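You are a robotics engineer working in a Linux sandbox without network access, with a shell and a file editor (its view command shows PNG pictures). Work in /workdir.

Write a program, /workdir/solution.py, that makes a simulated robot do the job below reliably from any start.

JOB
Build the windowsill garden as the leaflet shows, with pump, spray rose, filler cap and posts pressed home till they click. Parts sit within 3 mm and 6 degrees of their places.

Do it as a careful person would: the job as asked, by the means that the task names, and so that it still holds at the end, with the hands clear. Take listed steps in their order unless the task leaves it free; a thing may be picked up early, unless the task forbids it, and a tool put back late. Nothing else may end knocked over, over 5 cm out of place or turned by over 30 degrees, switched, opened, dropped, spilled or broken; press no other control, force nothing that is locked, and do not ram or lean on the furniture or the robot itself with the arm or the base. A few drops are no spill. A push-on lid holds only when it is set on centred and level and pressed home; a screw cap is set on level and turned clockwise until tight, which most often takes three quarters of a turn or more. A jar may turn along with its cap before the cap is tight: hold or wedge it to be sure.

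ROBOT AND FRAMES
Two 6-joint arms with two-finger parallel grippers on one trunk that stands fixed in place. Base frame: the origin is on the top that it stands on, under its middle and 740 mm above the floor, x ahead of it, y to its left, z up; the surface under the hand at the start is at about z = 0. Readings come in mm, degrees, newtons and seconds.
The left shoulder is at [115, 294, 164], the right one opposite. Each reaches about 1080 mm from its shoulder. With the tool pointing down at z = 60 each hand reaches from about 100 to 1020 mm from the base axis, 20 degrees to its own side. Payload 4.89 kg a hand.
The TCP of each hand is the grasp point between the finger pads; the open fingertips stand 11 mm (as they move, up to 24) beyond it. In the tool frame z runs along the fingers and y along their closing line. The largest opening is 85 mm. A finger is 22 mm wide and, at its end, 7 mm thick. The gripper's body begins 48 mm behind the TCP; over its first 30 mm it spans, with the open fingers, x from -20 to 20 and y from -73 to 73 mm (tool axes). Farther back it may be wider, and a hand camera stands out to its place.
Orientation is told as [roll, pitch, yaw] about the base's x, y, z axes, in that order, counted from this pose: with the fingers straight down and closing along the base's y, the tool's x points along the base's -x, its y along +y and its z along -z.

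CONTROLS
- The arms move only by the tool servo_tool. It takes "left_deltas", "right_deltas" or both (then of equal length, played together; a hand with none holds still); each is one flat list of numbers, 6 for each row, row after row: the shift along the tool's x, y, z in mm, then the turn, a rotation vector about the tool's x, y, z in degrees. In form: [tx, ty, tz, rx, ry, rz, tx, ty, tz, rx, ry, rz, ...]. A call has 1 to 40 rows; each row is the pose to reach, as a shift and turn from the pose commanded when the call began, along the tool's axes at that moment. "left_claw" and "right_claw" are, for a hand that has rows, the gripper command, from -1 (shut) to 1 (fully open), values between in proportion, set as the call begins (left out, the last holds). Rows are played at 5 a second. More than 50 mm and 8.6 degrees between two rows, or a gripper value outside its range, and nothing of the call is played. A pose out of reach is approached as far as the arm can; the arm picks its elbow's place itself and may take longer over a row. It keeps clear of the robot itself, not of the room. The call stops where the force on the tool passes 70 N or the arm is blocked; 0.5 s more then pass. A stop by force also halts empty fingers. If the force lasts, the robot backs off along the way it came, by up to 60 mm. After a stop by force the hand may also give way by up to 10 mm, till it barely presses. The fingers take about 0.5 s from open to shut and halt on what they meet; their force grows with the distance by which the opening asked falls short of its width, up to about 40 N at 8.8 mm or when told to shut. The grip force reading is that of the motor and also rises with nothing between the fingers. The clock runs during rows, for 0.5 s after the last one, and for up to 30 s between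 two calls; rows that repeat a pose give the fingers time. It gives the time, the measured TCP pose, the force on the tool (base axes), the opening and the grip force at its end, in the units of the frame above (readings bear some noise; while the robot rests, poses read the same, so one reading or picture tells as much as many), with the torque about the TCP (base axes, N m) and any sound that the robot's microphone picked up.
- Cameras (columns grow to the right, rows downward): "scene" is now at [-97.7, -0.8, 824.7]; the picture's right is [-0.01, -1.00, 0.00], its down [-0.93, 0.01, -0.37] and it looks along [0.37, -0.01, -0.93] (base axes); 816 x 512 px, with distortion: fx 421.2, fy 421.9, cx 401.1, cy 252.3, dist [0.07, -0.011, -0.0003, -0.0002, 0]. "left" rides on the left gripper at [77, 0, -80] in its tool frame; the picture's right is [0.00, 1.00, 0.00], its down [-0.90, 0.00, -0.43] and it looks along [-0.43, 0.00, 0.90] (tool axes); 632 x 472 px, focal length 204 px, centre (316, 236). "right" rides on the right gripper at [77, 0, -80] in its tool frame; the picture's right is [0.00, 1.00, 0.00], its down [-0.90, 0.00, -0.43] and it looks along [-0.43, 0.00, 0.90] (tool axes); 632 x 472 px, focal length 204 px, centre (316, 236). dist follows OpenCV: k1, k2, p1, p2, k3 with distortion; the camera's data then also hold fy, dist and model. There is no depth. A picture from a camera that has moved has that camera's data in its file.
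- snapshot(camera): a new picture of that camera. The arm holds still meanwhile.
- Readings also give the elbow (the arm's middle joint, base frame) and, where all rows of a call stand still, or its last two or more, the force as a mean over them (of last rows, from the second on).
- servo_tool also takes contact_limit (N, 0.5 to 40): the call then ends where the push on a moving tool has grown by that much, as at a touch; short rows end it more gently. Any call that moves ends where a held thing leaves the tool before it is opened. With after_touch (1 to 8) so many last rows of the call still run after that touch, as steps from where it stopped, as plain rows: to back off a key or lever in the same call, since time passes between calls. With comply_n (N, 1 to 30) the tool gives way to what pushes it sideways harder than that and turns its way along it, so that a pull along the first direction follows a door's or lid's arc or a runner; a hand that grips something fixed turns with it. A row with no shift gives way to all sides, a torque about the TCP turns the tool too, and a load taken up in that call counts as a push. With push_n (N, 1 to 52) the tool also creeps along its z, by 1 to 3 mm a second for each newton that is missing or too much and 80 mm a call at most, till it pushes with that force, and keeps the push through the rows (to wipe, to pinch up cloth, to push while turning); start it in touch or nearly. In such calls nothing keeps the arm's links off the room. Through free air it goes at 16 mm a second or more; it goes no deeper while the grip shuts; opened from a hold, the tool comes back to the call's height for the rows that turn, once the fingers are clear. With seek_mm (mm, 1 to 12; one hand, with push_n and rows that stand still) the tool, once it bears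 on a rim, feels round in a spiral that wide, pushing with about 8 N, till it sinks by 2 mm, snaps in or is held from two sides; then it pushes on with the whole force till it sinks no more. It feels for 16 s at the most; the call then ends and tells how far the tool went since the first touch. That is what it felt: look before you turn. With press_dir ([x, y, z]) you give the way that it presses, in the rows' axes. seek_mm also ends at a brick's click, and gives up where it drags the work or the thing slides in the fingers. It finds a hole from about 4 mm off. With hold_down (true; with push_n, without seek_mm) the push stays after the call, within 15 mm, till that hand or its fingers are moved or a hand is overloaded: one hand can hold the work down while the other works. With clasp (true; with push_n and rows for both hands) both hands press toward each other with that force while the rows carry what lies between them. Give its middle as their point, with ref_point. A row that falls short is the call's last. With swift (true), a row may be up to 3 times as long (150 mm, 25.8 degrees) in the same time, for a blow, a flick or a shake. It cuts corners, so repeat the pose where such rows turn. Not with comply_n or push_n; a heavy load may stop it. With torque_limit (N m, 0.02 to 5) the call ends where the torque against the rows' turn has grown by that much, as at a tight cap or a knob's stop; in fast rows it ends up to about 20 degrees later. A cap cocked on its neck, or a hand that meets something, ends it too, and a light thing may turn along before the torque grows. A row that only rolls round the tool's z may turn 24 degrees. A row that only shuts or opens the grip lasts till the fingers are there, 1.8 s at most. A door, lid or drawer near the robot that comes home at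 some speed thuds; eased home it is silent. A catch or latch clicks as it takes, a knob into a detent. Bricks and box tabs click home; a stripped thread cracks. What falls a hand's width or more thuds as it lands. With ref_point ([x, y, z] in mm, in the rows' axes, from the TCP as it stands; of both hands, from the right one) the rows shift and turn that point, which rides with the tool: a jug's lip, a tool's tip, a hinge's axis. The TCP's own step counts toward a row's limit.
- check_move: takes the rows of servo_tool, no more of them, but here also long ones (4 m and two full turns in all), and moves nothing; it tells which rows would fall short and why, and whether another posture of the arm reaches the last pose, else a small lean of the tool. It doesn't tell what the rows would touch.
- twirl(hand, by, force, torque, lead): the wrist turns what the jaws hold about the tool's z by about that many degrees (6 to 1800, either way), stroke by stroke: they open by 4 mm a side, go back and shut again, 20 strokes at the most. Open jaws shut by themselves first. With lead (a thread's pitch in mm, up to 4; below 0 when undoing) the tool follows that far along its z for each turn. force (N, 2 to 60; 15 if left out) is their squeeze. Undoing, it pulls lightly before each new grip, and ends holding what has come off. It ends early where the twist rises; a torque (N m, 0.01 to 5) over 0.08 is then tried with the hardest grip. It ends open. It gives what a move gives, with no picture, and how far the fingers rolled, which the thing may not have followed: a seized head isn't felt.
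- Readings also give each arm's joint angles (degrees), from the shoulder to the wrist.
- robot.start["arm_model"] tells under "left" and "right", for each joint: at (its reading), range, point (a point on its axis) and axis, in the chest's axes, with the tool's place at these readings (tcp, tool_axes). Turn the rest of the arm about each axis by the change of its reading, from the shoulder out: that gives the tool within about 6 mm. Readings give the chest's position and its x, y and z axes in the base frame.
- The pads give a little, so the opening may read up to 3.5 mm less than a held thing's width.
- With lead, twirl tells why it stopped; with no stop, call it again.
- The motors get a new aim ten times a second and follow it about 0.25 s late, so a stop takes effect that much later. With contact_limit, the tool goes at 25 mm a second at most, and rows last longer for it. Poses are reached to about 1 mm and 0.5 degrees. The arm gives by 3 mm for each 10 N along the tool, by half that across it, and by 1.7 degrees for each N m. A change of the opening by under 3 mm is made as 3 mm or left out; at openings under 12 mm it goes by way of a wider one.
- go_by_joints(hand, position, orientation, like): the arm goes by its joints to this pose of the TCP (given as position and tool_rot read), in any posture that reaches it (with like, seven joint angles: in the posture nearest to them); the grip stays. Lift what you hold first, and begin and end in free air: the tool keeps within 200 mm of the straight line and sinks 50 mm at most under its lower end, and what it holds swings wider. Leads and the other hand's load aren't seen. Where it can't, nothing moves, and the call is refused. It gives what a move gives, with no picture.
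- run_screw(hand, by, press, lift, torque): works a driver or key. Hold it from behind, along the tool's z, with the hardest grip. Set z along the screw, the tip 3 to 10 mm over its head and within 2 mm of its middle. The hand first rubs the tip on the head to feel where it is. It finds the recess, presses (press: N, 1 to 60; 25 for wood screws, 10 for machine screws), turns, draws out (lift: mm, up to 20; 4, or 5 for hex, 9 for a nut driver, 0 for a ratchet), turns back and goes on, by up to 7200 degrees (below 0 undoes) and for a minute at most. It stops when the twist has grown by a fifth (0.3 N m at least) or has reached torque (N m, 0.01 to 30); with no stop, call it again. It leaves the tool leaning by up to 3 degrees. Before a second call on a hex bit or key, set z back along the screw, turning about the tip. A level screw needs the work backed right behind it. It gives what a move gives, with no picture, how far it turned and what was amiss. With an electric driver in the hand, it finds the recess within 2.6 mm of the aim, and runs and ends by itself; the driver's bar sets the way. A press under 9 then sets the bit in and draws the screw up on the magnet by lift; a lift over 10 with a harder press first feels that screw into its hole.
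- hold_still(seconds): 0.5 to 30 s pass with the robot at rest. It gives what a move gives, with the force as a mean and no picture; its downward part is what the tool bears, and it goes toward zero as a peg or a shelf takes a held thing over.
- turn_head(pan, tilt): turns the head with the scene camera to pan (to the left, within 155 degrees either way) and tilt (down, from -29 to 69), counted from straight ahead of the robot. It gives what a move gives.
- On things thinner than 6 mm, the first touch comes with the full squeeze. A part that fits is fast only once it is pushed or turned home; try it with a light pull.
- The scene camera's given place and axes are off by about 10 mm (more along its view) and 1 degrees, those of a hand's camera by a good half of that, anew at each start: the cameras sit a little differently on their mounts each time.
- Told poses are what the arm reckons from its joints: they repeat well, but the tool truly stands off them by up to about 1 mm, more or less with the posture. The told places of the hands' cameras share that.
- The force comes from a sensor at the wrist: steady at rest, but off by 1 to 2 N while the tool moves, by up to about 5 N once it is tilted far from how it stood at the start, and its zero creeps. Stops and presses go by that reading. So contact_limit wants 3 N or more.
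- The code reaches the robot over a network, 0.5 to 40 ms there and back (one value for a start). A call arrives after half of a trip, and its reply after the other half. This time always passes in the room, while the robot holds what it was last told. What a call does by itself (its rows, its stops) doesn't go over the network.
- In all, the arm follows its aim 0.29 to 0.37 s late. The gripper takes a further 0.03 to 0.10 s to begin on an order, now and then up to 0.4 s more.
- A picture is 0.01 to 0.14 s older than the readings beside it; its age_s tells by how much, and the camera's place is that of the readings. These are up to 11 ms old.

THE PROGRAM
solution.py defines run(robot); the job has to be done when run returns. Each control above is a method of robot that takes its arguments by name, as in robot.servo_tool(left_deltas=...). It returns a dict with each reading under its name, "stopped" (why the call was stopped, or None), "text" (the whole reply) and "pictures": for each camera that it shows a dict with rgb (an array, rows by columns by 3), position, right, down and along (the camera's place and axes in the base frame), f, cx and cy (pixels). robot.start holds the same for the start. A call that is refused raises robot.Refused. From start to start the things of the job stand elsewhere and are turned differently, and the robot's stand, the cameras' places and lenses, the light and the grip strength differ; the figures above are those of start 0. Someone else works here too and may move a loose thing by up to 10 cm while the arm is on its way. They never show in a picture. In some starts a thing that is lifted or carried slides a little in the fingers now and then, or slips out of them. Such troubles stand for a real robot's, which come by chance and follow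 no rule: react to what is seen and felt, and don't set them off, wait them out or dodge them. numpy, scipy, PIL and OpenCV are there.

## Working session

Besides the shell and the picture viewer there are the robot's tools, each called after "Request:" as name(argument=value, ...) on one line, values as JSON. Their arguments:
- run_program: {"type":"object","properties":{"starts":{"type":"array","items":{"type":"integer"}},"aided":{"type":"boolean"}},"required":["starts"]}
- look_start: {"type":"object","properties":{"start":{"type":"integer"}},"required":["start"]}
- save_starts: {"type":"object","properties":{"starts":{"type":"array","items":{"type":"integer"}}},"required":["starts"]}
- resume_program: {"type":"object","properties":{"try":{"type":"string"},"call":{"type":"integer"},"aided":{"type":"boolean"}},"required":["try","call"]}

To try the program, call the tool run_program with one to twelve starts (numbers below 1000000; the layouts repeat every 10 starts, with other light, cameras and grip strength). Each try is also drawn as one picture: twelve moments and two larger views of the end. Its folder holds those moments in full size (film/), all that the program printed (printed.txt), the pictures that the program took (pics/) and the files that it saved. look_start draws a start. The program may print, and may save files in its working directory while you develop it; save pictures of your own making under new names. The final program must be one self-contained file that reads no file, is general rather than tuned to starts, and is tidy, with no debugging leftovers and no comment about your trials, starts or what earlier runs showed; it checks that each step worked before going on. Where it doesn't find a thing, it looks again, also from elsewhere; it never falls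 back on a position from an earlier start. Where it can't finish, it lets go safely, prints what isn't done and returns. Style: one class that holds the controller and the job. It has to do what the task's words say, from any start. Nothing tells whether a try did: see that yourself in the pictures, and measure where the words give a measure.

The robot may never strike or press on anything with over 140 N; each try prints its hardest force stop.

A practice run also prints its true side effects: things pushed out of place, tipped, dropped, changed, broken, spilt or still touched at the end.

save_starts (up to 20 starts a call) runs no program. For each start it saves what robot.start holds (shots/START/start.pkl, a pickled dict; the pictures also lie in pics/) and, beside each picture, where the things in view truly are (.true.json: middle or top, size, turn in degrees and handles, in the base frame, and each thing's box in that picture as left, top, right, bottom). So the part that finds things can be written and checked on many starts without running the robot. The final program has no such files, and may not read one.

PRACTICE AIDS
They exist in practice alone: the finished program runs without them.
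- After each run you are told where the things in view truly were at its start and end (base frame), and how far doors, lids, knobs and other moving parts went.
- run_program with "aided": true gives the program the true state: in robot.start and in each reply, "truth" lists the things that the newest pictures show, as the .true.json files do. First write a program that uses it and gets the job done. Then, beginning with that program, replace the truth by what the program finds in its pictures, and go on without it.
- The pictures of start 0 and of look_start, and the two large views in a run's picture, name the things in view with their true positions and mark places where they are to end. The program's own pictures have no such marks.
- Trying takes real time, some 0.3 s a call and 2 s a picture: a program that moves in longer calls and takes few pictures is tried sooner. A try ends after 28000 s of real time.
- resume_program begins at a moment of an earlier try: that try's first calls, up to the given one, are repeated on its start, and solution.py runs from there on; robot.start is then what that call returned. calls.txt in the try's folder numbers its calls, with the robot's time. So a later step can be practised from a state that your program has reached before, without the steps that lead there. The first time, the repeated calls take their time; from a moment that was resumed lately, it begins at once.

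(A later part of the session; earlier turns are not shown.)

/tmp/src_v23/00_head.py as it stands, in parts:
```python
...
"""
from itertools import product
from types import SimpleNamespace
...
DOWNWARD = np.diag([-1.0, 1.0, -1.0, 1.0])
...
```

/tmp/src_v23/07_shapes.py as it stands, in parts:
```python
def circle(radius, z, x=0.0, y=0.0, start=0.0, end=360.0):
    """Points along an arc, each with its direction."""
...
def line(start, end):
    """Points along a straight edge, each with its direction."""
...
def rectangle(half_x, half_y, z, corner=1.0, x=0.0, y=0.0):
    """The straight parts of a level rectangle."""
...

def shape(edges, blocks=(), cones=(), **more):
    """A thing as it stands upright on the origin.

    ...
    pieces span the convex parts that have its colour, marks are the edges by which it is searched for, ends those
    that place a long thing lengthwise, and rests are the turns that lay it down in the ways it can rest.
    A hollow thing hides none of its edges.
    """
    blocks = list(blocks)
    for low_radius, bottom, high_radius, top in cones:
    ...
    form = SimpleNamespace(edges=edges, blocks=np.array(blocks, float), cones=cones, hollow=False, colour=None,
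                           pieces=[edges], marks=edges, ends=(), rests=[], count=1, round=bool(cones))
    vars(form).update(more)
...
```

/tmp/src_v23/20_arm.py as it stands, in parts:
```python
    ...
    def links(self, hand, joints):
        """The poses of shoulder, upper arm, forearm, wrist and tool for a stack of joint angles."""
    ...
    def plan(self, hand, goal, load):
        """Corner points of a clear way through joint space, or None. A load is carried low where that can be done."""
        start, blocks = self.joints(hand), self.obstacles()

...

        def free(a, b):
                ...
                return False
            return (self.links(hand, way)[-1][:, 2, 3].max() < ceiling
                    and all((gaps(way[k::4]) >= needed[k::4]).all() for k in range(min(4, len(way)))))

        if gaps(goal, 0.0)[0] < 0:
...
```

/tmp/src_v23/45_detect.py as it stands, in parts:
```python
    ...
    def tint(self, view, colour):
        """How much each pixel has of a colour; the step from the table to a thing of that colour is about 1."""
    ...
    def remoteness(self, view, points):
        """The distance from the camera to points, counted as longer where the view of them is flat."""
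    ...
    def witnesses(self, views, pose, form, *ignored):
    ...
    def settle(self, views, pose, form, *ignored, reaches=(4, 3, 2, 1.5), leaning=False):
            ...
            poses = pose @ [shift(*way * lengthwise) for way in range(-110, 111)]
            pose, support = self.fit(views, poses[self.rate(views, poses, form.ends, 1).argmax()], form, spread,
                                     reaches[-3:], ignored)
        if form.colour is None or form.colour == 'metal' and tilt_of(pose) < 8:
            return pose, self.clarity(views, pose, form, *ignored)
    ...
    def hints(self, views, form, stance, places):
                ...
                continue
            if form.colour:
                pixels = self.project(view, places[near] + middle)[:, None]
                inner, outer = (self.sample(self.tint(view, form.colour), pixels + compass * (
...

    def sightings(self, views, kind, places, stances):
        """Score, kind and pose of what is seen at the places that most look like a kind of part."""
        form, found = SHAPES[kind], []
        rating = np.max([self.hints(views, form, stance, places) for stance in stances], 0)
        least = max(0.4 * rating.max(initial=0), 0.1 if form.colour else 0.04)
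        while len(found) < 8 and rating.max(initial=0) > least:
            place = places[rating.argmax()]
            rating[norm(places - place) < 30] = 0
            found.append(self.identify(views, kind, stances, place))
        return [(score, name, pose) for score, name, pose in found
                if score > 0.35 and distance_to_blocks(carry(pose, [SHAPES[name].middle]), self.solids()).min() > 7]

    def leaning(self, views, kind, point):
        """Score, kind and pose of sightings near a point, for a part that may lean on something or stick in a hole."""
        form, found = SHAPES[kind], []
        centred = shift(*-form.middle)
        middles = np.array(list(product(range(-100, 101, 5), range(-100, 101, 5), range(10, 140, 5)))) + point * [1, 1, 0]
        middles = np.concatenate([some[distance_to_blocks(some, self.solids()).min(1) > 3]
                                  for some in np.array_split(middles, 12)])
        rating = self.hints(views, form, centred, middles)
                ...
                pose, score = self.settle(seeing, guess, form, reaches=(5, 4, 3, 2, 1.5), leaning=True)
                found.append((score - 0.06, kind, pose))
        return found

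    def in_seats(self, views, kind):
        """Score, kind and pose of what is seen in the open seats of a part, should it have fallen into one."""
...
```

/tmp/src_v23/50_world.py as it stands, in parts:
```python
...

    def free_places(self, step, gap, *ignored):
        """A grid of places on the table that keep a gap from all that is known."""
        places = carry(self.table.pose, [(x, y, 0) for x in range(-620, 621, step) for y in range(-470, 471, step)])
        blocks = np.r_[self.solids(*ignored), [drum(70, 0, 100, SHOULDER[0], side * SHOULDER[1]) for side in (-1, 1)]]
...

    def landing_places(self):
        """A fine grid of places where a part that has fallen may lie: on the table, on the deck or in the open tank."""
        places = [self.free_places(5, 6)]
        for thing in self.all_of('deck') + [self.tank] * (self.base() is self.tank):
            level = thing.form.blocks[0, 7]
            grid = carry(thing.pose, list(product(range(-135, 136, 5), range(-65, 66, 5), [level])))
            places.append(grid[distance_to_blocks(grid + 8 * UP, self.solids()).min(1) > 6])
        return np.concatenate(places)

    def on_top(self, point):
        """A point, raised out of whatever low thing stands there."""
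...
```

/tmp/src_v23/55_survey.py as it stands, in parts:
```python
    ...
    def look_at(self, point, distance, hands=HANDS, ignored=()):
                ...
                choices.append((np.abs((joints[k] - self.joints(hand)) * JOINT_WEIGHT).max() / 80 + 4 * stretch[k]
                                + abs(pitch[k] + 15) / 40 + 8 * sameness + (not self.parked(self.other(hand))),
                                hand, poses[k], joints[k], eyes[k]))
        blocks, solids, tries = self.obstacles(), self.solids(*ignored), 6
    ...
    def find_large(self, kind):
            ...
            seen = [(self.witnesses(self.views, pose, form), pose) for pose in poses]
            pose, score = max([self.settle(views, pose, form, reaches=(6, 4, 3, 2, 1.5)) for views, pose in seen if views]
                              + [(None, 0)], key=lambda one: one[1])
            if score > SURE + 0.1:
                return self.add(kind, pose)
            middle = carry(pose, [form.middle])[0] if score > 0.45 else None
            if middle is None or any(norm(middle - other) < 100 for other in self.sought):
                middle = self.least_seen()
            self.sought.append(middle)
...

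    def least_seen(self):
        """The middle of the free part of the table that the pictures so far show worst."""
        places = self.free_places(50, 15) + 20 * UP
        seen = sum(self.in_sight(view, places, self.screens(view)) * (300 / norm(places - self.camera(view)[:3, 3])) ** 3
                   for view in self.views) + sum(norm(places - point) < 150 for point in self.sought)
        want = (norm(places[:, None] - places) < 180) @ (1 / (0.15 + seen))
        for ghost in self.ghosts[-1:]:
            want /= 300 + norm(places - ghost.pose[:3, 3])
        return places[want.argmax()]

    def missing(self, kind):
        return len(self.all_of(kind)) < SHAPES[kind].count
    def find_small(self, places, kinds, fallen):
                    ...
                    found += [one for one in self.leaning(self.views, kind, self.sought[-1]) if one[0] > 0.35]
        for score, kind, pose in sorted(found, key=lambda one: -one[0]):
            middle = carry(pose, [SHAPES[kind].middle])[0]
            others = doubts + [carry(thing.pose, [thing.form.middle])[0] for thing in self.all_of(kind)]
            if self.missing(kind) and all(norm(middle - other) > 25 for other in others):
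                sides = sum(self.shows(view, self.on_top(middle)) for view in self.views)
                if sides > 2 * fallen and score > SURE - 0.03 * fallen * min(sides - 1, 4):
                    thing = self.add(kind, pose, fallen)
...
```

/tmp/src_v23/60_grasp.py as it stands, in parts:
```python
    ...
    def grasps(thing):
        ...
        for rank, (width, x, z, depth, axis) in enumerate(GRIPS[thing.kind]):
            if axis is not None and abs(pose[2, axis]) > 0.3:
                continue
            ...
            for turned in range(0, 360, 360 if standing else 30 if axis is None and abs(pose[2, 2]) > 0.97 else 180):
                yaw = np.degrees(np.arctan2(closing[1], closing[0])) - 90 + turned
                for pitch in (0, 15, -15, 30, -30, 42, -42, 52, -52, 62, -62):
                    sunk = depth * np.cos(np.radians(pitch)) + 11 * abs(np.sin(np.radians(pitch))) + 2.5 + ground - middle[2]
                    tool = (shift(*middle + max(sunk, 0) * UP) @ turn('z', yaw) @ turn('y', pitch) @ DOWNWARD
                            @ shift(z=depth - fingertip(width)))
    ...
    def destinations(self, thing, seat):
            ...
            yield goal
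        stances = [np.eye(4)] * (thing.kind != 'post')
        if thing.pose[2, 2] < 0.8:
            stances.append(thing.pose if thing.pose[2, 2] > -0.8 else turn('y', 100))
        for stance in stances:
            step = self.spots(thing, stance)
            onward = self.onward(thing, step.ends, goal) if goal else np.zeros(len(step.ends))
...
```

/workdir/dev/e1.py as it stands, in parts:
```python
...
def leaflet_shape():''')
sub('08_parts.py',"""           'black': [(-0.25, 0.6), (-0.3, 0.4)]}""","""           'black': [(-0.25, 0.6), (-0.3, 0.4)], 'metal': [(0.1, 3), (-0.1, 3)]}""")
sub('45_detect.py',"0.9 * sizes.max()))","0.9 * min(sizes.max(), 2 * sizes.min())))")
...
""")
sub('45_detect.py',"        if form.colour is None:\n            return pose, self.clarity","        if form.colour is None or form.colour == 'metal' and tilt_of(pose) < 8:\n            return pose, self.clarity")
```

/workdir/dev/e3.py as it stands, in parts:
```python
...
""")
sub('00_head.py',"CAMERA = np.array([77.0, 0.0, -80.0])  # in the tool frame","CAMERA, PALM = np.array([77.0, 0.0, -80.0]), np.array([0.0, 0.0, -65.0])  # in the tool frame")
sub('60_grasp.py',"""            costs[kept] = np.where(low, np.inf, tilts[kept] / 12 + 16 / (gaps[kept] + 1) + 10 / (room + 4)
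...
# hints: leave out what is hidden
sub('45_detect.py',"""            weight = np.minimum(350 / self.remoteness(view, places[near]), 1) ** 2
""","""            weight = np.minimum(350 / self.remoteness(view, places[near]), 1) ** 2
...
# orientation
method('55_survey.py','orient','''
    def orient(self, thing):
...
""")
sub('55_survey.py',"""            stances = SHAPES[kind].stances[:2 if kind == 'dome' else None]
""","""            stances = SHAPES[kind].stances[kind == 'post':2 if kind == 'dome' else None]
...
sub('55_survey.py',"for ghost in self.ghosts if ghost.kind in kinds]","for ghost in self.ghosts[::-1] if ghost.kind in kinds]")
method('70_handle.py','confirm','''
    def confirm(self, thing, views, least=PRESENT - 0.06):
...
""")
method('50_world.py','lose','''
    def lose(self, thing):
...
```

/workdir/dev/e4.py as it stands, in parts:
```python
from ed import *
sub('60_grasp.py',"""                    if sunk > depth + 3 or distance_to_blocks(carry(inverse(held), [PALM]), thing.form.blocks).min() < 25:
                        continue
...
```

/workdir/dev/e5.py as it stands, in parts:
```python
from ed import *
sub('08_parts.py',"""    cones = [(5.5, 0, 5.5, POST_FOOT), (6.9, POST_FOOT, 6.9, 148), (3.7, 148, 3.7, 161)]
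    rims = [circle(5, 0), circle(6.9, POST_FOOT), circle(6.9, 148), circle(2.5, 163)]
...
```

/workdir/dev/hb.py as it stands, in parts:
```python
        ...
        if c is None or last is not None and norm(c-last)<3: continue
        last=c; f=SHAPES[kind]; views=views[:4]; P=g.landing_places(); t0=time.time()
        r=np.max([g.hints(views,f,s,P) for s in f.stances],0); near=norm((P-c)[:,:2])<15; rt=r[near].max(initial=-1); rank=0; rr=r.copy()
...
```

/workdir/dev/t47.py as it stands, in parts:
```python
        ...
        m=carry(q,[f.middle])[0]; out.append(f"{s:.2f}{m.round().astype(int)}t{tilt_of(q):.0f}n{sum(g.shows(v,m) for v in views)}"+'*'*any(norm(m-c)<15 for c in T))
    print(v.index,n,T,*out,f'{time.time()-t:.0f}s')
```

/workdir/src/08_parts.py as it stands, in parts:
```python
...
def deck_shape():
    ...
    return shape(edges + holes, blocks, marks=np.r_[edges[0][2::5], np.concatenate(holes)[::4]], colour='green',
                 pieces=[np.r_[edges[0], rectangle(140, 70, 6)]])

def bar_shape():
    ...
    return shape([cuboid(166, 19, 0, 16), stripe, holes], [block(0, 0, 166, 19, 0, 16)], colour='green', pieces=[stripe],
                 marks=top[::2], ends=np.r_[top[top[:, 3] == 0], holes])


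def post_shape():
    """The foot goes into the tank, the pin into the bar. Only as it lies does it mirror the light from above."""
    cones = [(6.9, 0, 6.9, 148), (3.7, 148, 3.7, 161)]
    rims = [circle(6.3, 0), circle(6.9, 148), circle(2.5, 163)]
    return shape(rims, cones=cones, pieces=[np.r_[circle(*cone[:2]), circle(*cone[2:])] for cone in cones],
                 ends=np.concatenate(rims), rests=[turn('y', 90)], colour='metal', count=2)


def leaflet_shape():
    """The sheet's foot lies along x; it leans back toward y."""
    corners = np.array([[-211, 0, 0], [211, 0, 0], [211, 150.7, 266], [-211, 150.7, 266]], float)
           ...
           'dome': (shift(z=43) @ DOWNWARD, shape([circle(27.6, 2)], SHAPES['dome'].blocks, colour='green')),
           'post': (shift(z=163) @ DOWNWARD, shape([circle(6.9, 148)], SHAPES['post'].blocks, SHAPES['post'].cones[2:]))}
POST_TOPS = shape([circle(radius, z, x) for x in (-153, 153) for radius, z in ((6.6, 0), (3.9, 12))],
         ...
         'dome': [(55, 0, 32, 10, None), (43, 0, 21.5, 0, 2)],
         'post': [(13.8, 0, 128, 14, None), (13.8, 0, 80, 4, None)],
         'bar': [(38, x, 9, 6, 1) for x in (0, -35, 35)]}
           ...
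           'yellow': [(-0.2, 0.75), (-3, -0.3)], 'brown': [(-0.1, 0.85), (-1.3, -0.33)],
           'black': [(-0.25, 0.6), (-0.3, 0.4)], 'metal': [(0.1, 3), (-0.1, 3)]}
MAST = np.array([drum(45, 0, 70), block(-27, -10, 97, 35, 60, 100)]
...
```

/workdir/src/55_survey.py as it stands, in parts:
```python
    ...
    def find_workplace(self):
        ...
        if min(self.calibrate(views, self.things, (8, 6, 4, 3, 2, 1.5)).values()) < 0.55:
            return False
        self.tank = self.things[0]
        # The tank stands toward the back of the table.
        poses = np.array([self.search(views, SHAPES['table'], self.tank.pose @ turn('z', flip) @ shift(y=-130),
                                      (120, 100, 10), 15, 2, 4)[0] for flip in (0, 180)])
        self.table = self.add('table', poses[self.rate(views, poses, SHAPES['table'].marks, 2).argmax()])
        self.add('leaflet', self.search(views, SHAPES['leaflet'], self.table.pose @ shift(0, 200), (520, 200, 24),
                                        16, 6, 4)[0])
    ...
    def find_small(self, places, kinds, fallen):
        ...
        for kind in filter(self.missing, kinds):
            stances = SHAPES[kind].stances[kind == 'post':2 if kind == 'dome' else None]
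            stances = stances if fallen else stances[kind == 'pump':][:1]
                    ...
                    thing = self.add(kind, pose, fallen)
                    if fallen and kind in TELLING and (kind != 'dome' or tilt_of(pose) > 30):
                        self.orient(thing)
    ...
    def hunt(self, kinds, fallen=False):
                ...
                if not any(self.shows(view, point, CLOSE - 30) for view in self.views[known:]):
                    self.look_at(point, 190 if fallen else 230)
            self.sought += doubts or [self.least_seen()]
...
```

```bash
cd /workdir/dev && export OMP_NUM_THREADS=1 && cat > e6.py <<'E'
from ed import *
sub('07_shapes.py',"""    that place a long thing lengthwise, and rests are the turns that lay it down in the ways it can rest.
    A hollow thing hides none of its edges.
""","""    that place a long thing lengthwise, and rests are the turns that lay it down in the ways it can rest.
    rolls are poses of a long thing in which one of its edges runs from the origin along x.
    A hollow thing hides none of its edges.
""")
sub('07_shapes.py',"ends=(), rests=[], count=1,","ends=(), rolls=(), rests=[], count=1,")
sub('07_shapes.py',"def shape(edges","""def rolled(angles, half_x, y, z):
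    return np.concatenate([turn('x', angles) @ shift(half_x, side * y, -z) for side in (-1, 1)])


def shape(edges""")
sub('08_parts.py',"""                 pieces=[np.r_[edges[0], rectangle(140, 70, 6)]])""",
"""                 pieces=[np.r_[edges[0], rectangle(140, 70, 6)]], rolls=rolled(np.arange(-42, 43, 6), 140, 70, 12))""")
sub('08_parts.py',"ends=np.r_[top[top[:, 3] == 0], holes])","ends=np.r_[top[top[:, 3] == 0], holes], rolls=rolled(np.arange(-40, 41, 20), 140, 6.8, 16))")
s=open('/workdir/src/08_parts.py').read(); a=s.index('def post_shape'); b=s.index('def leaflet_shape')
s=s[:a]+'''def post_shape():
    """The flat foot goes into the tank, the pin into the bar."""
    rims = np.r_[circle(6.3, 0), circle(6.9, 148), circle(2.5, 163)]
    sides = [line([x, y, 0], [x, y, 148])[::3] for x, y in circle(6.9, 0)[::4, :2]]
    return shape([rims], cones=[(6.9, 0, 6.9, 148), (3.7, 148, 3.7, 161)], marks=np.concatenate(sides), ends=rims,
                 pieces=[rims[:36]], rolls=rolled(np.arange(0, 180, 60), 0, 6, 0) @ turn('y', 90),
                 rests=[turn('y', 90)], count=2)


'''+s[b:]; open('/workdir/src/08_parts.py','w').write(s)
sub('08_parts.py',"""           'post': (shift(z=163) @ DOWNWARD, shape([circle(6.9, 148)], SHAPES['post'].blocks, SHAPES['post'].cones[2:]))}""",
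"""           'pump': (shift(z=28) @ DOWNWARD, shape([circle(4.3, 39.6)], SHAPES['pump'].blocks, SHAPES['pump'].cones)),
           'post': (shift(z=156) @ DOWNWARD, shape([SHAPES['post'].ends], SHAPES['post'].blocks, SHAPES['post'].cones[1:]))}""")
sub('08_parts.py',""", 'metal': [(0.1, 3), (-0.1, 3)]}""","}")
sub('08_parts.py',"(13.8, 0, 80, 4, None)],","(13.8, 0, 80, 4, None), (13.8, 0, 25, 4, None)],")
sub('45_detect.py',"if form.colour is None or form.colour == 'metal' and tilt_of(pose) < 8:","if form.colour is None:")
sub('45_detect.py',"""            pose, support = self.fit(views, poses[self.rate(views, poses, form.ends, 1).argmax()], form, spread,
                                     reaches[-3:], ignored)
""","""            pose = poses[self.rate(views, poses, form.ends, 1).argmax()]
            pose, support = self.fit(views, pose, form, spread, reaches[-3:], ignored, shift(*carry(pose, [form.middle])[0]))
""")
sub('45_detect.py',"""    def in_seats(self""",'''    def straight_edges(self, views, longest):
        """For each straight edge that two pictures may both show in free space, a pose at its end with x along it."""
        fans, found = [], [np.empty((0, 2, 3))]
        for view in views:
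            ends = cv2.createLineSegmentDetector().detect(np.uint8(16 * np.sqrt(np.float32(view.rgb[..., 0]))))[0].reshape(-1, 2, 2)
            ends = ends[(norm(ends[:, 1] - ends[:, 0]) > 18) & self.uncovered(view, ends).all(1)]
            flat = cv2.undistortPoints(((ends - view.centre) / view.focal).reshape(-1, 1, 2), np.eye(3), view.lens)
            rays = np.c_[flat[:, 0], np.ones(len(flat))].reshape(-1, 2, 3) @ self.camera(view)[:3, :3].T
            fans.append((self.camera(view)[:3, 3], rays / norm(rays)[..., None]))
        for (eye, rays), (other_eye, others) in permutations(fans, 2):
            normals = np.cross(others[:, 0], others[:, 1])
            ranges = (normals @ (other_eye - eye))[:, None, None] / np.einsum('mk,nek->mne', normals, rays)
            ends = eye + ranges[..., None] * rays
            toward, lengths = ends.mean(2) - other_eye, norm(ends[:, :, 1] - ends[:, :, 0])
            between = (toward @ others.transpose(0, 2, 1)).min(2) / norm(toward) > others.prod(1).sum(1)[:, None]
            found.append(ends[between & (lengths > 60) & (lengths < longest + 15) & (ranges.min(2) > 60)
                              & (np.abs(ends[..., 2] - 125) < 125).all(2)])
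        ends = np.concatenate(found)
        ends = ends[distance_to_blocks(ends.mean(1), self.screens(views[-1])).min(1) > 2]
        starts, (x, y, z) = np.r_[ends[:, 0], ends[:, 1]], np.r_[ends[:, 1] - ends[:, 0], ends[:, 0] - ends[:, 1]].T
        return (flat_poses(starts[:, 0], starts[:, 1], np.degrees(np.arctan2(y, x)), starts[:, 2])
                @ turn('y', -np.degrees(np.arctan2(z, np.hypot(x, y)))))

    def askew(self, views, form):
        """Pose and score of sightings of a long part that may lie at any height and slope."""
        poses = (self.straight_edges(views, np.ptp(form.paint, axis=0).max())[:, None] @ form.rolls).reshape(-1, 4, 4)
        poses = poses[carry(poses, form.skin[:12])[..., 2].min(1, initial=0) > -8]
        rating, found = self.rate(views, poses, form.marks, 2) if len(poses) else np.zeros(0), []
        best = poses[np.argsort(-rating)[:300]]
        best = best[distance_to_blocks(carry(best, form.skin), self.solids()).min(2).clip(-5, 0).mean(1) > -0.5]
        while len(best) and len(found) < 8:
            seeing, pose = self.witnesses(views, best[0], form), best[0]
            best = best[norm(carry(best, form.skin[:4]) - carry(pose, form.skin[:4])).max(1) > 30]
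            if len(seeing) > 1:
                pose, score = self.settle(seeing, pose, form, reaches=(5, 4, 3, 2, 1.5), leaning=True)
                if form.round and tilt_of(pose) < 4:
                    pose = shift(*carry(pose, [form.middle])[0] - form.middle)
                found.append((pose, score - 0.3 / len(seeing) ** 1.5))
        return found

    def in_seats(self''')
sub('00_head.py',"import product","import permutations, product")
E
python3 e6.py; ./build.sh; cat > t55.py <<'E'
from hb import *
ims=[]; n=int(sys.argv[1])
for a in sys.argv[2:]:
    run,v0=a.split(':'); run=[r for r in RUNS+['024_start63'] if r.endswith(run)][0]; v0=int(v0)
    kind,vs,fall=[h for h in hunts(run) if v0 in h[1]][0]; g,views=setup(run,vs[vs.index(v0):][:n]); f=SHAPES[kind]; t=time.time()
    S=sorted(g.askew(views,f),key=lambda o:-o[1])
    print(a,kind,len(views),len(g.straight_edges(views,164)),*[f"{s:.2f}{carry(q,[f.middle])[0].round().astype(int)}t{tilt_of(q):.0f}w{len(g.witnesses(views,q,f))}" for q,s in S[:4]],f'{time.time()-t:.0f}s')
    if S:
        th=g.add(kind,S[0][0],True)
        if kind in TELLING: g.orient(th)
        W=g.witnesses(views,th.pose,f,th) or views
        im=draw(g,W[0],[(th.pose,f)],size=(260,260),pad=10); cv2.putText(im,f"{a} {S[0][1]:.2f}",(3,15),0,0.5,(0,255,255),2); ims.append(im)
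sheet(ims,5)
E
python3 t55.py 3 42:434 45:54 60:99 60:102 62:96 62:109 62:127 62:134 64:148 68:105 68:187 63:100 63:118 62:173
```

```text
1919 dev/garden.py
42:434 post 3 146 0.55[889 240 196]t72w0 0.52[380 863  11]t91w2 0.46[340 725 203]t85w2 0.43[335 712 217]t95w1 2s
45:54 deck 3 164 0.85[ 502 -170    9]t0w3 0.82[ 502 -170    9]t0w3 0.36[ 502 -169   20]t14w3 0.28[   6 -192   55]t19w2 2s
60:99 post 3 346 0.63[ -10 -318   69]t114w2 0.56[ 325 -435  165]t94w2 0.50[ 243 -311  178]t93w2 0.47[  28 -182  132]t66w2 2s
60:102 post 3 394 0.60[415  35 135]t47w1 0.52[123 -97  -2]t90w2 0.49[422 149  76]t106w0 0.44[127 426  94]t180w2 2s
62:96 post 3 232 0.53[586 122   2]t75w1 0.43[685 265 163]t149w2 0.43[533 136  -5]t81w2 0.39[725 187  94]t75w2 2s
62:109 post 3 128 0.64[ 94 722  44]t117w2 0.64[139 696  71]t63w2 0.59[207 658 111]t117w2 0.59[212 655 114]t63w2 2s
62:127 post 3 128 0.65[175 -31 113]t174w2 0.65[178 -32 113]t8w2 0.60[226  88  58]t88w1 0.56[213  78  57]t88w1 2s
62:134 post 3 188 0.58[180 -30 113]t171w3 0.55[178 -33 111]t7w3 0.43[180 -30 112]t8w3 0.41[122  65 239]t79w1 2s
64:148 post 3 288 0.79[  96 -621   86]t96w0 0.77[  94 -629   85]t84w0 0.55[797 -63  30]t111w2 0.53[ 100 -628   85]t95w0 2s
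68:105 post 3 150 0.54[ 366 -171   73]t90w2 0.54[-355  657  131]t86w2 0.51[ 210 -119   90]t65w2 0.48[ 299 -178   73]t90w2 2s
68:187 bar 3 534 0.79[232 -44  89]t0w2 0.79[232 -44  89]t0w2 0.41[233 -44  89]t39w2 0.41[240 -49  77]t4w2 2s
63:100 post 3 256 0.55[ 624 -186   93]t116w2 0.52[ 624 -187   93]t116w2 0.42[ 539 -141  135]t93w2 0.39[473 -67  33]t91w1 2s
63:118 post 3 332 0.61[476 -76  70]t90w2 0.58[ 275 -233   21]t74w2 0.45[303 356  54]t115w3 0.38[303 350  57]t65w3 2s
62:173 bar 2 200 0.80[   3 -188   17]t0w2 0.80[   3 -188   17]t0w2 0.37[  -1 -165   36]t7w2 0.23[  88 -263   26]t53w2 2s
```

```bash
cd /workdir/dev && export OMP_NUM_THREADS=1 && cat > t56.py <<'E'
from hb import *
ims=[]
for a in sys.argv[1:]:
    run,v0=a.split(':'); run=[r for r in RUNS+['024_start63'] if r.endswith(run)][0]; v0=int(v0)
    g,views=setup(run,[v0]); v=views[0]
    E=cv2.createLineSegmentDetector().detect(np.uint8(16*np.sqrt(np.float32(v.rgb[...,0]))))[0].reshape(-1,2,2); E=E[(norm(E[:,0]-E[:,1])>18)&g.uncovered(v,E).all(1)]
    im=v.rgb[:340,:,::-1].copy()
    for p,q in E: cv2.line(im,tuple(p.astype(int)),tuple(q.astype(int)),(0,0,255),1)
    ims.append(im[::-1,::-1])
sheet(ims,2)
E
python3 t56.py 62:96 62:97 62:109 63:101
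```

```text
(no output)
```

View /workdir/dev/m1.png

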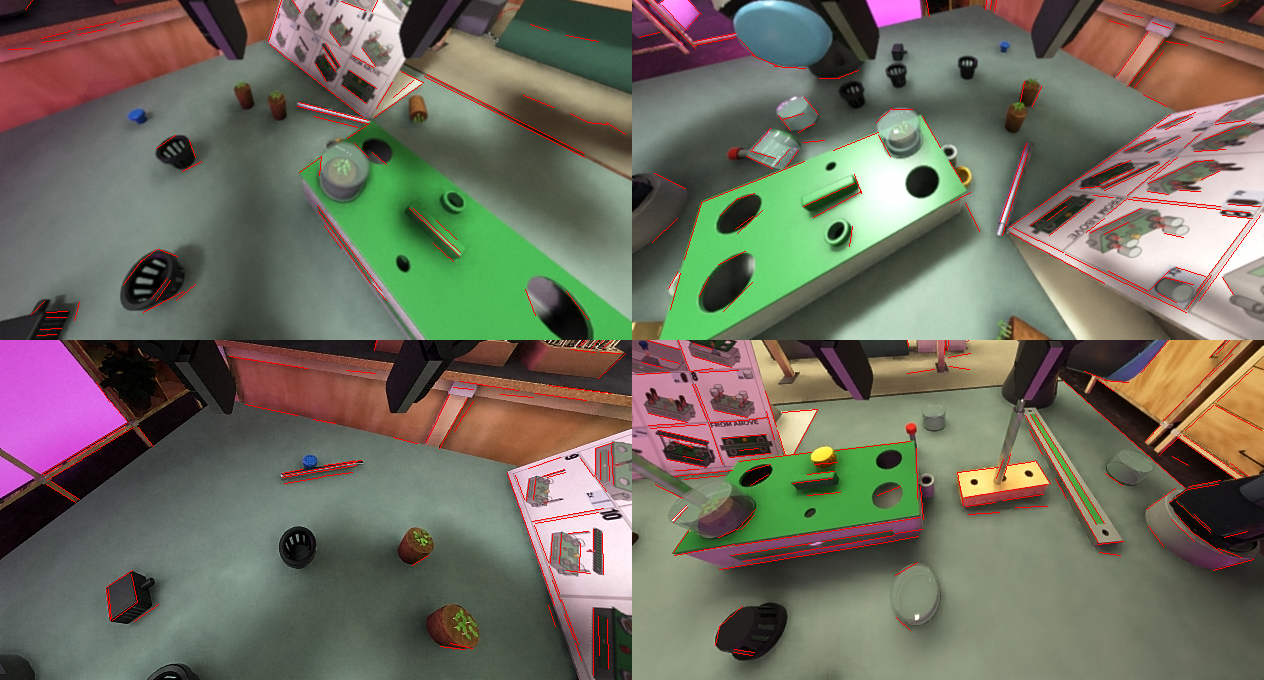

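```bash
cd /workdir/dev && export OMP_NUM_THREADS=1 && cat > e7.py <<'E'
from ed import *
sub('08_parts.py','''"""The flat foot goes into the tank, the pin into the bar."""''','''"""The flat foot goes into the tank, the pin into the bar."""''')
sub('08_parts.py',"rests=[turn('y', 90)], count=2)","rests=[turn('y', 90)], colour='metal', count=2)")
sub('08_parts.py',"(-0.3, 0.4)]}","(-0.3, 0.4)], 'metal': [(0.1, 3), (-0.1, 3)]}")
sub('07_shapes.py',"def shape(edges",'''def colour_of(form, pose):
    """Bare metal has a colour only as it lies and mirrors the light from above."""
    return None if form.colour == 'metal' and abs(pose[2, 2]) > 0.9 else form.colour


def shape(edges''')
sub('45_detect.py',"if form.colour is None:","if colour_of(form, pose) is None:")
sub('45_detect.py',"""                if form.colour:
                    rating +=""","""                if colour_of(form, pose):
                    rating +=""")
method('45_detect.py','hints','''
    def likeness(self, view, form, stance, places):
        """For each of some places, how much one picture looks like a shape there."""
        middle, sizes, eye = carry(stance, [form.middle])[0], np.ptp(form.paint, axis=0), self.camera(view)[:3, 3]
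        if colour_of(form, stance):
            pixels = self.project(view, places + middle)[:, None]
            compass = circle(1.0, 0)[::2, :2] * (view.focal[0] / norm(places + middle - eye))[:, None, None]
            inner, outer = (self.sample(self.tint(view, form.colour), pixels + size * compass).mean(1)
                            for size in (0.3 * sizes.min(), 0.9 * min(sizes.max(), 2 * sizes.min())))
            return np.clip(inner - outer, -0.3, 1.5)
        x, y, z = places.T
        if abs(stance[2, 2]) < 0.9:
            return np.max([self.edge_evidence(view, flat_poses(x, y, yaw, z) @ stance, form.edges[::4], 2)[0]
                           for yaw in range(0, 180, 15)], 0) / len(form.edges[::4])
        edges = self.outline(form, np.array([400.0, 0, 500]))[::2]
        poses = flat_poses(x, y, np.degrees(np.arctan2(eye[1] - y, eye[0] - x)), z)
        return self.edge_evidence(view, poses, edges, 1 + (eye[2] < 350))[0] / len(edges)

    def hints(self, views, form, stance, places):
        """For each of some places, how much the pictures that show it speak for a shape there."""
        middles = places + carry(stance, [form.middle])[0]
        values, weights = np.zeros((2, len(views), len(places)))
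        for view, value, weight in zip(views, values, weights):
            near = self.in_sight(view, middles, ()) & (norm(middles - self.camera(view)[:3, 3]) < 800)
            if near.any():
                value[near] = self.likeness(view, form, stance, places[near])
                weight[near] = np.minimum(350 / self.remoteness(view, places[near]), 1) ** 2
        striking = np.argsort(-(values * weights).max(0, initial=0))[:4000]
        for (view, weight), some in product(zip(views, weights), np.array_split(np.sort(striking), 20)):
            weight[some] *= self.in_sight(view, middles[some], self.screens(view))
        return (values * weights).sum(0) / (weights.sum(0) + 0.05)
''')
method('45_detect.py','sightings','''
    def sightings(self, views, kind, places, stances):
        """Score, kind and pose of what is seen at the places that most look like a kind of part."""
        form, found = SHAPES[kind], []
        for group in [stances] if colour_of(form, stances[0]) else [[stance] for stance in stances]:
            rating = np.max([self.hints(views, form, stance, places) for stance in group], 0)
            least = max(0.4 * rating.max(initial=0), 0.1 if colour_of(form, group[0]) else 0.04)
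            for _ in range(8):
                if rating.max(initial=0) > least:
                    place = places[rating.argmax()]
                    rating[norm(places - place) < 30] = 0
                    found.append(self.identify(views, kind, group, place))
        return [(score, name, pose) for score, name, pose in found if score > 0.35 and self.has_room(SHAPES[name], pose)]

    def has_room(self, form, pose):
        """Whether a shape can be at a pose, for all that is known to be around it."""
        gaps = distance_to_blocks(carry(pose, np.r_[[form.middle], form.skin]), self.solids()).min(1)
        return gaps[0] > 4 and gaps.clip(-8, 0).mean() > -0.8
''')
sub('45_detect.py',"""        best = poses[np.argsort(-rating)[:300]]
        best = best[distance_to_blocks(carry(best, form.skin), self.solids()).min(2).clip(-5, 0).mean(1) > -0.5]
""","""        best = poses[[index for index in np.argsort(-rating)[:300] if self.has_room(form, poses[index])]]
""")
sub('45_detect.py','''    def askew(self, views, form):
        """Pose and score of sightings of a long part that may lie at any height and slope."""
        poses =''','''    def askew(self, views, kind):
        """Score, kind and pose of sightings of a long part that may lie at any height and slope."""
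        form = SHAPES[kind]
        poses =''')
sub('45_detect.py',"found.append((pose, score - 0.3 / len(seeing) ** 1.5))","found.append((score - 0.06, kind, pose))")
sub('45_detect.py',"""        form, found = SHAPES[kind], []
        centred =""","""        form, found = SHAPES[kind], []
        if len(form.rolls):
            return self.askew(views[-4:], kind)
        centred =""")
sub('55_survey.py',"SHAPES[kind].stances[kind == 'post':2 if kind == 'dome' else None]","SHAPES[kind].stances[:2 if kind == 'dome' else None]")
sub('55_survey.py',"self.look_at(point, 190 if fallen else 230)","self.look_at(point, 150 + np.ptp(SHAPES[kinds[0]].skin, axis=0).max() if fallen else 230)")
sub('50_world.py',"def free_places(self, step, gap, *ignored):","def free_places(self, step, gap, *ignored, back=470):")
sub('50_world.py',"range(-470, 471, step)","range(-470, back + 1, step)")
method('50_world.py','landing_places','''
    def landing_places(self):
        """A fine grid of places where a fallen part may lie: on or behind the table, on deck or holder, in the tank."""
        places = [self.free_places(5, 5, back=600)]
        for thing in self.all_of('deck') + self.all_of('holder') + [self.tank] * (self.base() is self.tank):
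            half_x, half_y, level = thing.form.blocks[0, [3, 4, 7]]
            grid = carry(thing.pose, list(product(np.arange(5 - half_x, half_x, 5), np.arange(5 - half_y, half_y, 5), [level])))
            places.append(grid[distance_to_blocks(grid + 8 * UP, self.solids()).min(1) > 6])
        return np.concatenate(places)
''')
method('55_survey.py','orient','''
    def orient(self, thing, least=-np.inf):
        """Turns a thing over or round if the pictures show its telling marks that way, with at least that evidence."""
        flip, marks = TELLING[thing.kind]
        views = self.witnesses(self.views, thing.pose, thing.form, thing)

        def evidence(pose):
            matches = [self.match_edges(view, pose, marks, 1.5, self.screens(view, thing)) for view in views]
            if marks.colour:
                return sum(self.sample(self.tint(match.view, marks.colour), match.pixels).sum() for match in matches)
            return (self.support(matches) - PRESENT) * sum(len(match.edges) for match in matches)

        if views and (abs(thing.pose[2, 2]) < 0.5 or thing.kind in ('deck', 'cap')):
            turned = self.settle(views, thing.pose @ flip, thing.form, thing)[0]
            if evidence(turned) > max(evidence(thing.pose), least):
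                thing.pose = turned
''')
sub('55_survey.py',"if fallen and kind in TELLING and (kind != 'dome' or tilt_of(pose) > 30):","if fallen and kind in TELLING:")
sub('70_handle.py',"""            return False
        tool = thing.pose @ to_tool
        if np.isinf(self.effort(hand, tool[None], opening, self.obstacles(thing), plan.beside)[0]):
""","""            return False
        if thing.kind in ('pump', 'post'):
            self.orient(thing, 2)
        tool = thing.pose @ to_tool
        if (norm(untwist(inverse(plan.tool) @ tool)[3:]) > 40
                or np.isinf(self.effort(hand, tool[None], opening, self.obstacles(thing), plan.beside)[0])):
""")
E
python3 e7.py; ./build.sh; cat > t55.py <<'E'
from hb import *
ims=[]; n=int(sys.argv[1])
for a in sys.argv[2:]:
    run,v0=a.split(':'); run=[r for r in RUNS+['024_start63'] if r.endswith(run)][0]; v0=int(v0)
    kind,vs,fall=[h for h in hunts(run) if v0 in h[1]][0]; g,views=setup(run,vs[vs.index(v0):][:n]); f=SHAPES[kind]; t=time.time()
    S=[(s,'A',q) for s,k,q in g.askew(views,kind)]+[(s,'S',q) for s,k,q in (g.sightings(views,kind,g.landing_places(),f.stances) if kind=='post' else [])]
    S=sorted(S,key=lambda o:-o[0])
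    print(a,kind,*[f"{k}{s:.2f}{carry(q,[f.middle])[0].round().astype(int)}t{tilt_of(q):.0f}w{len(g.witnesses(views,q,f))}" for s,k,q in S[:4]],f'{time.time()-t:.0f}s')
    if S:
        th=g.add(kind,S[0][2],True)
        if kind in TELLING: g.orient(th)
        W=g.witnesses(views,th.pose,f,th) or views
        try: im=draw(g,W[0],[(th.pose,f)],size=(260,260),pad=10); cv2.putText(im,f"{a} {S[0][0]:.2f}",(3,15),0,0.5,(0,255,255),2); ims.append(im)
        except Exception: pass
sheet(ims,5)
E
python3 t55.py 3 42:434 60:99 60:102 62:96 62:109 62:134 64:148 68:105 63:100 63:118
```

```text
1934 dev/garden.py
42:434 post S0.72[524 144   7]t90w2 S0.69[525 148   7]t90w2 S0.68[528 151   7]t90w2 A0.64[527 151  11]t90w2 5s
60:99 post S0.83[119 -65 106]t0w2 A0.53[ -10 -318   69]t114w2 S0.48[377 149 118]t0w1 S0.47[620 215 130]t0w1 5s
60:102 post S0.64[110 476  80]t0w1 S0.54[-290   89   57]t0w1 S0.50[-72 -80   7]t90w0 A0.48[127 426  94]t180w2 6s
62:96 post S0.71[536 148   7]t90w2 S0.70[535 146   7]t90w2 S0.67[536 148   7]t90w2 A0.57[533 136  -5]t81w2 6s
62:109 post A0.67[531 525   8]t91w2 A0.63[530 525   8]t90w2 S0.56[224  90  61]t0w1 S0.55[755 471  91]t0w1 6s
62:134 post A0.58[180 -30 113]t171w3 A0.54[178 -33 111]t7w3 S0.47[411 114 207]t0w1 A0.43[180 -30 112]t8w3 4s
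64:148 post S0.59[435 143 191]t0w1 S0.52[ -86 -388   34]t0w1 A0.44[  94 -629   85]t84w0 S0.41[ 20 -68   7]t90w1 6s
68:105 post S0.55[  44 -153  104]t0w1 S0.51[670 -75 176]t0w1 S0.51[107 492  71]t0w1 A0.48[ 210 -119   90]t65w2 6s
63:100 post S0.84[ 268 -124  109]t0w2 A0.64[ 266 -124  120]t0w2 S0.58[ 773 -147  138]t0w1 S0.57[ 288 -602  177]t0w1 6s
63:118 post S0.56[452 480  69]t0w1 S0.54[-26 148  71]t0w1 S0.51[434 434  91]t0w1 S0.46[ 279 -216    7]t90w3 6s
```

View /workdir/dev/m1.png

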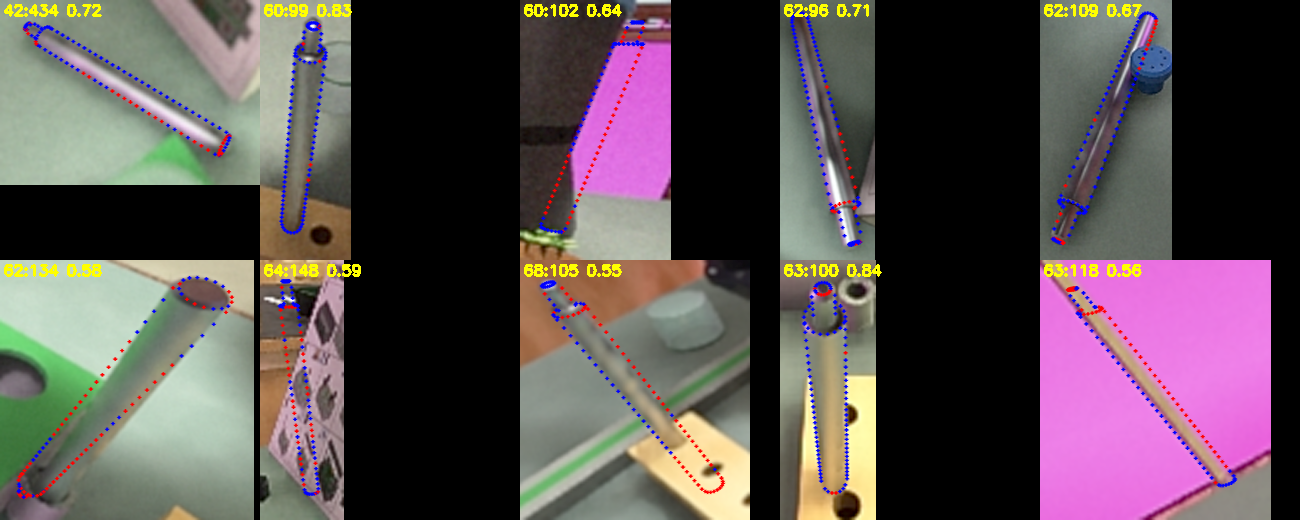

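```bash
cd /workdir/dev && export OMP_NUM_THREADS=1 && sed -n '/def explore/,$p' ../src/20_arm.py | head -30; cat > e8.py <<'E'
from ed import *
sub('55_survey.py',"""        for score, kind, pose in sorted(found, key=lambda one: -one[0]):
            middle = carry(pose, [SHAPES[kind].middle])[0]
""","""        found = [(score, kind, pose, middle, sum(self.shows(view, self.on_top(middle)) for view in self.views))
                 for score, kind, pose in found for middle in carry(pose, [SHAPES[kind].middle])]
        for score, kind, pose, middle, sides in sorted(found, key=lambda one: -one[0] - 0.06 * fallen * min(one[4], 2)):
""")
sub('55_survey.py',"""                sides = sum(self.shows(view, self.on_top(middle)) for view in self.views)
""","")
method('55_survey.py','least_seen','''
    def least_seen(self):
        """The free part of the table that the pictures so far show worst; near where a thing was lost, if one was."""
        places = self.free_places(30, 15) + 20 * UP
        seen = sum(self.in_sight(view, places, self.screens(view)) * (300 / norm(places - self.camera(view)[:3, 3])) ** 3
                   for view in self.views) + sum(norm(places - point) < 110 for point in self.sought)
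        want = np.exp(-2.5 * seen) * np.ones(len(places))
        for ghost in self.ghosts[-1:]:
            want *= np.exp(-norm(places - ghost.pose[:3, 3]) / 120)
        return places[(np.clip(1 - norm(places[:, None] - places) / 200, 0, 1) @ want * want ** 0.3).argmax()]
''')
sub('55_survey.py',"""            pose, score = max([self.settle(views, pose, form, reaches=(6, 4, 3, 2, 1.5)) for views, pose in seen if views]
                              + [(None, 0)], key=lambda one: one[1])
""","""            fits = [self.settle(views, pose, form, reaches=(6, 4, 3, 2, 1.5)) for views, pose in seen if views]
            if len(form.rolls) and any(ghost.kind == kind for ghost in self.ghosts):
                fits += [(pose, score) for score, _, pose in self.askew(self.views[-4:], kind)]
            pose, score = max(fits + [(None, 0)], key=lambda one: one[1])
""")
sub('55_survey.py',"""        for _ in range(8):
            poses = self.search(self.views, form, self.table.pose,""","""        for looks in range(8):
            poses = self.search(self.views, form, self.table.pose,""")
sub('55_survey.py',"if score > SURE + 0.1:\n                return self.add(kind, pose)","if score > SURE + 0.1 - 0.015 * looks:\n                return self.add(kind, pose)")
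sub('55_survey.py',"+ abs(pitch[k] + 15) / 40 + 8 * sameness + (not self.parked(self.other(hand))),\n                                hand,",
"+ abs(pitch[k] + 15) / 40 + 8 * sameness + (not self.parked(self.other(hand)))\n                                + self.random.uniform(0, 0.3), hand,")
sub('60_grasp.py',"""        stances = [np.eye(4)] * (thing.kind != 'post')
        if thing.pose[2, 2] < 0.8:
            stances.append(thing.pose if thing.pose[2, 2] > -0.8 else turn('y', 100))
        for stance in stances:
""","""        stances = [stance for stance, least in ((np.eye(4), 0), (turn('y', 100), 143), (thing.pose, 37))
                   if tilt_of(thing.pose) >= least]
        for stance in thing.form.rests if thing.kind == 'post' else stances:
""")
sub('60_grasp.py',"abs(pose[2, axis]) > 0.3","abs(pose[2, axis]) > 0.5")
sub('60_grasp.py',"""                yaw = np.degrees(np.arctan2(closing[1], closing[0])) - 90 + turned
""","""                level = (turn('z', np.degrees(np.arctan2(closing[1], closing[0])) - 90)
                         @ turn('x', np.degrees(np.arcsin(closing[2]))) @ turn('z', turned))
""")
sub('60_grasp.py',"@ turn('z', yaw) @ turn('y', pitch) @ DOWNWARD","@ level @ turn('y', pitch) @ DOWNWARD")
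sub('20_arm.py','"""Corner points of a clear way through joint space, or None. A load is carried low where that can be done."""',
 '"""Corner points of a clear way through joint space, or None. A load stays low and over the table if it can."""')
sub('20_arm.py',"""            return (self.links(hand, way)[-1][:, 2, 3].max() < ceiling
                    and all((gaps(way[k::4]) >= needed[k::4]).all() for k in range(min(4, len(way)))))
""","""            if np.isfinite(ceiling):
                track = carry(inverse(self.table.pose), self.links(hand, way)[-1][:, :3, 3])
                if (np.abs(track) > [*TABLE + 10, ceiling]).any():
                    return False
            return all((gaps(way[k::4]) >= needed[k::4]).all() for k in range(min(4, len(way))))
""")
E
python3 e8.py; ./build.sh; cat t26.py; cat > t57.py <<'E'
"""monte carlo: parts that have rolled against something; is there a plan?"""
from t10 import *
rng=np.random.default_rng(int(sys.argv[1])); res={}
t00=time.time()
while time.time()-t00<500:
      s=rng.integers(10); kind=rng.choice('rose cap dipstick basket pod dome post pump'.split(),p=np.array([5,4,4,18,22,17,5,10])/85); f=SHAPES[kind]; si=rng.choice([0,1,1,1,2]) if kind not in('post','pod','dipstick') else 1
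      g=world(s)
      for k,host,P in STEPS:
        if k==kind and (f.count==1 or rng.random()<0.4 or sum(t.seat is None for t in g.all_of(k))==1): break
        t=[t for t in g.all_of(k) if t.seat is None][0]; t.pose=g.tank.pose@shift(*P); t.seat=shift(*P)
      seat=g.tank.pose@shift(*P); t=[t for t in g.all_of(kind) if t.seat is None][0]
      a=rng.random(); p=t.pose[:3,3]*(1-a)+seat[:3,3]*a; B=np.r_[g.solids(t),[drum(70,0,100,60,y) for y in(-420,420)]]; d=turn('z',rng.uniform(0,360))[:3,0]; yaw=rng.uniform(0,360)
      l=carry(inverse(g.tank.pose),[p])[0]; z=(73 if g.base() is not g.tank else 5) if (abs(l[:2])<[135,65]).all() else 0
      poses=[shift(*(p*[1,1,0]+d*w+z*UP))@turn('z',yaw)@f.stances[si] for w in range(0,int(rng.exponential(110 if z==0 else 20))+2,2)]
      gap=np.array([distance_to_blocks(carry(q,np.r_[f.paint,f.skin]),B).min() for q in poses])
      if gap[0]<-0.5: continue
      n=np.append(gap<-0.5,True).argmax(); t.pose=poses[n-1]; touch=n<len(poses); t.fallen=True
      if z==73 and (abs(carry(inverse(g.tank.pose),[t.pose[:3,3]])[0,:2])>[140,70]).any(): continue
      for o in g.all_of(kind):
          if o is not t and o.seat is None and rng.random()<2: g.things=[x for x in g.things if x is not o]
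      O=g.options(kind,seat,0); r='none' if not O else 'self' if any(th is t for _,th in O) else 'other'
      near=min((distance_to_blocks(carry(t.pose,f.skin),b).min(),n) for n,b in [('mast',MAST)]+[(o.kind,g.blocks_of(o.kind,o.pose)) for o in g.things if o is not t and not (z and o.kind in('deck',))])
      print(r,kind,si,'z',z,'touch',touch,near[1],round(near[0],1),s,t.pose[:2,3].round(),flush=True)
E
(python3 t57.py 1 > /tmp/a.txt 2>&1 & python3 t57.py 2 > /tmp/b.txt 2>&1; wait); cat /tmp/a.txt /tmp/b.txt | grep -c ^self;  cat /tmp/a.txt /tmp/b.txt | grep -v ^self | sort
```

```text
    def explore(self, hand, start, goal, free, ceiling):
        """Grows a tree of free moves from each end until the two meet."""
        trees = [[[start]], [[goal]]]
        for tree, root in zip(trees, (start, goal)):
            # Folded up, the arm can swing past the mast.
            folded = [np.r_[root[0], -33, elbow, elbow - 33, 90, root[5]] for elbow in (135, 110, 85)]
            for aim in [self.at_height(hand, root, height) for height in (130, 220, 350)] + folded:
                tree += [way + [aim] for way in tree if free(way[-1], aim)][:1]
        for attempt in range(1500):
            growing, meeting = trees[::1 - 2 * (attempt % 2)]
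            aim = self.random.uniform(JOINT_LOW, JOINT_HIGH)
            if attempt % 4 < 2:
                aim = self.random.normal(growing[self.random.integers(len(growing))][-1], 10 / JOINT_WEIGHT)
            aim[3:5] = self.random.normal([aim[1] + aim[2], 90], 15)
            aim = self.at_height(hand, np.clip(aim, JOINT_LOW, JOINT_HIGH), 120, ceiling - 30)
            for tree in (growing, meeting):
                spans = norm((np.array([way[-1] for way in tree]) - aim) * JOINT_WEIGHT)
                near = tree[spans.argmin()]
                if tree is growing:
                    aim = near[-1] + (aim - near[-1]) * min(1.0, self.random.uniform(5, 35) / spans.min())
                if not free(near[-1], aim):
                    break
                tree.append(near + [aim])
            else:
                return trees[0][-1] + trees[1][-1][-2::-1]
        return None

    @staticmethod
    def straighten(way, free):
        kept, index = [way[0]], 0
1939 dev/garden.py
from t10 import *
def setq(g,h,q): g.state=dict(g.state); g.state[h+'_joint angles']=list(np.insert(q,2,0))
for s in map(int,sys.argv[1:]):
    g=world(s); out=[]; T0=time.time()
    def go(h,q,op,load,tag):
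        t=time.time(); g.state[h+"_finger_gap"]=op; w=g.plan(h,q,load); t=time.time()-t
        if w is None or t>1.5 or len(w)>4: out.append(f"{tag}:{'FAIL' if w is None else len(w)}/{t:.0f}s")
        if w is not None and load is not None:
            P=np.concatenate([g.links(h,g.between(a,b))[-1] for a,b in zip(w,w[1:])]); z=carry(P,load[:,:3])[...,2].min(1).max()
            rim=(np.array([625,476])-np.abs(carry(inverse(g.table.pose),P[:,:3,3])[:,:2])).min()
            if z>220 or rim<10: out.append(f'{tag}:z{z:.0f},rim{rim:.0f}')
        setq(g,h,q)
    for h in HANDS: setq(g,h,PARKED)
    for kind,host,P in STEPS:
        seat=g.tank.pose@shift(*P)
        for k in range(4):
            c,t=min(g.options(kind,seat,0),key=lambda o:o[0].cost); h=c.hand
            if np.abs(g.joints(g.other(h))-c.beside).max()>1:
                if g.clearance(g.other(h),c.beside,g.obstacles(),beside=g.joints(h))[0]<0: go(h,PARKED,60,None,'selfpark')
                go(g.other(h),c.beside,60,None,kind+'-park')
            go(h,g.postures(h,shift(z=HOVER)@c.tool)[0],60,None,kind+'-to')
            g.carried=t; g.travel=lambda h,goal,load:go(h,g.postures(h,goal)[0],c.width,load,kind+'-carry'); g.carry_to(t,c); g.carried=None
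            t.pose=c.end; setq(g,h,g.postures(h,shift(z=80)@c.end@inverse(c.held))[0])
            if c.seated: t.seat=seat; break
    print(s,*out,f'{time.time()-T0:.0f}s',flush=True)
205
none basket 1 z 0 touch True tank 0.7 9 [733. -21.]
none basket 1 z 0 touch True tank 0.9 7 [572.  28.]
none basket 1 z 0 touch True tank 1.1 0 [339. 225.]
none dipstick 1 z 0 touch True tank 0.0 4 [229. 116.]
none dome 2 z 0 touch True tank -0.3 9 [ 406. -144.]
none pod 1 z 0 touch False leaflet 127.7 7 [977.  -2.]
none pod 1 z 0 touch False leaflet 58.3 9 [928. -47.]
none pod 1 z 0 touch True leaflet 0.2 7 [ 857. -184.]
none pod 1 z 0 touch True tank -0.3 4 [459. 206.]
none pod 1 z 0 touch True tank 0.9 5 [479. 218.]
none pod 1 z 73 touch False tank 9.3 0 [283.  49.]
none post 1 z 0 touch False holder 7.5 2 [ 202. -117.]
none pump 0 z 5 touch True tank -0.4 7 [546. -53.]
none pump 1 z 0 touch False tank 4.0 9 [ 734. -104.]
none pump 1 z 0 touch True leaflet 0.3 9 [ 821. -133.]
none pump 1 z 0 touch True rose 0.0 1 [ 700. -200.]
none rose 1 z 0 touch False tank 0.5 6 [348. 224.]
other basket 1 z 0 touch True dome 2.3 1 [622. -15.]
other basket 1 z 0 touch True pod 1.0 0 [460. 301.]
other basket 1 z 0 touch True pod 2.1 3 [993. -77.]
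other cap 1 z 0 touch True basket -0.1 4 [387. 304.]
other pump 1 z 0 touch True basket 0.1 7 [626.  32.]
other pump 2 z 0 touch True tank 0.4 9 [716. -74.]
other rose 1 z 0 touch True tank 0.1 8 [465. -61.]
```

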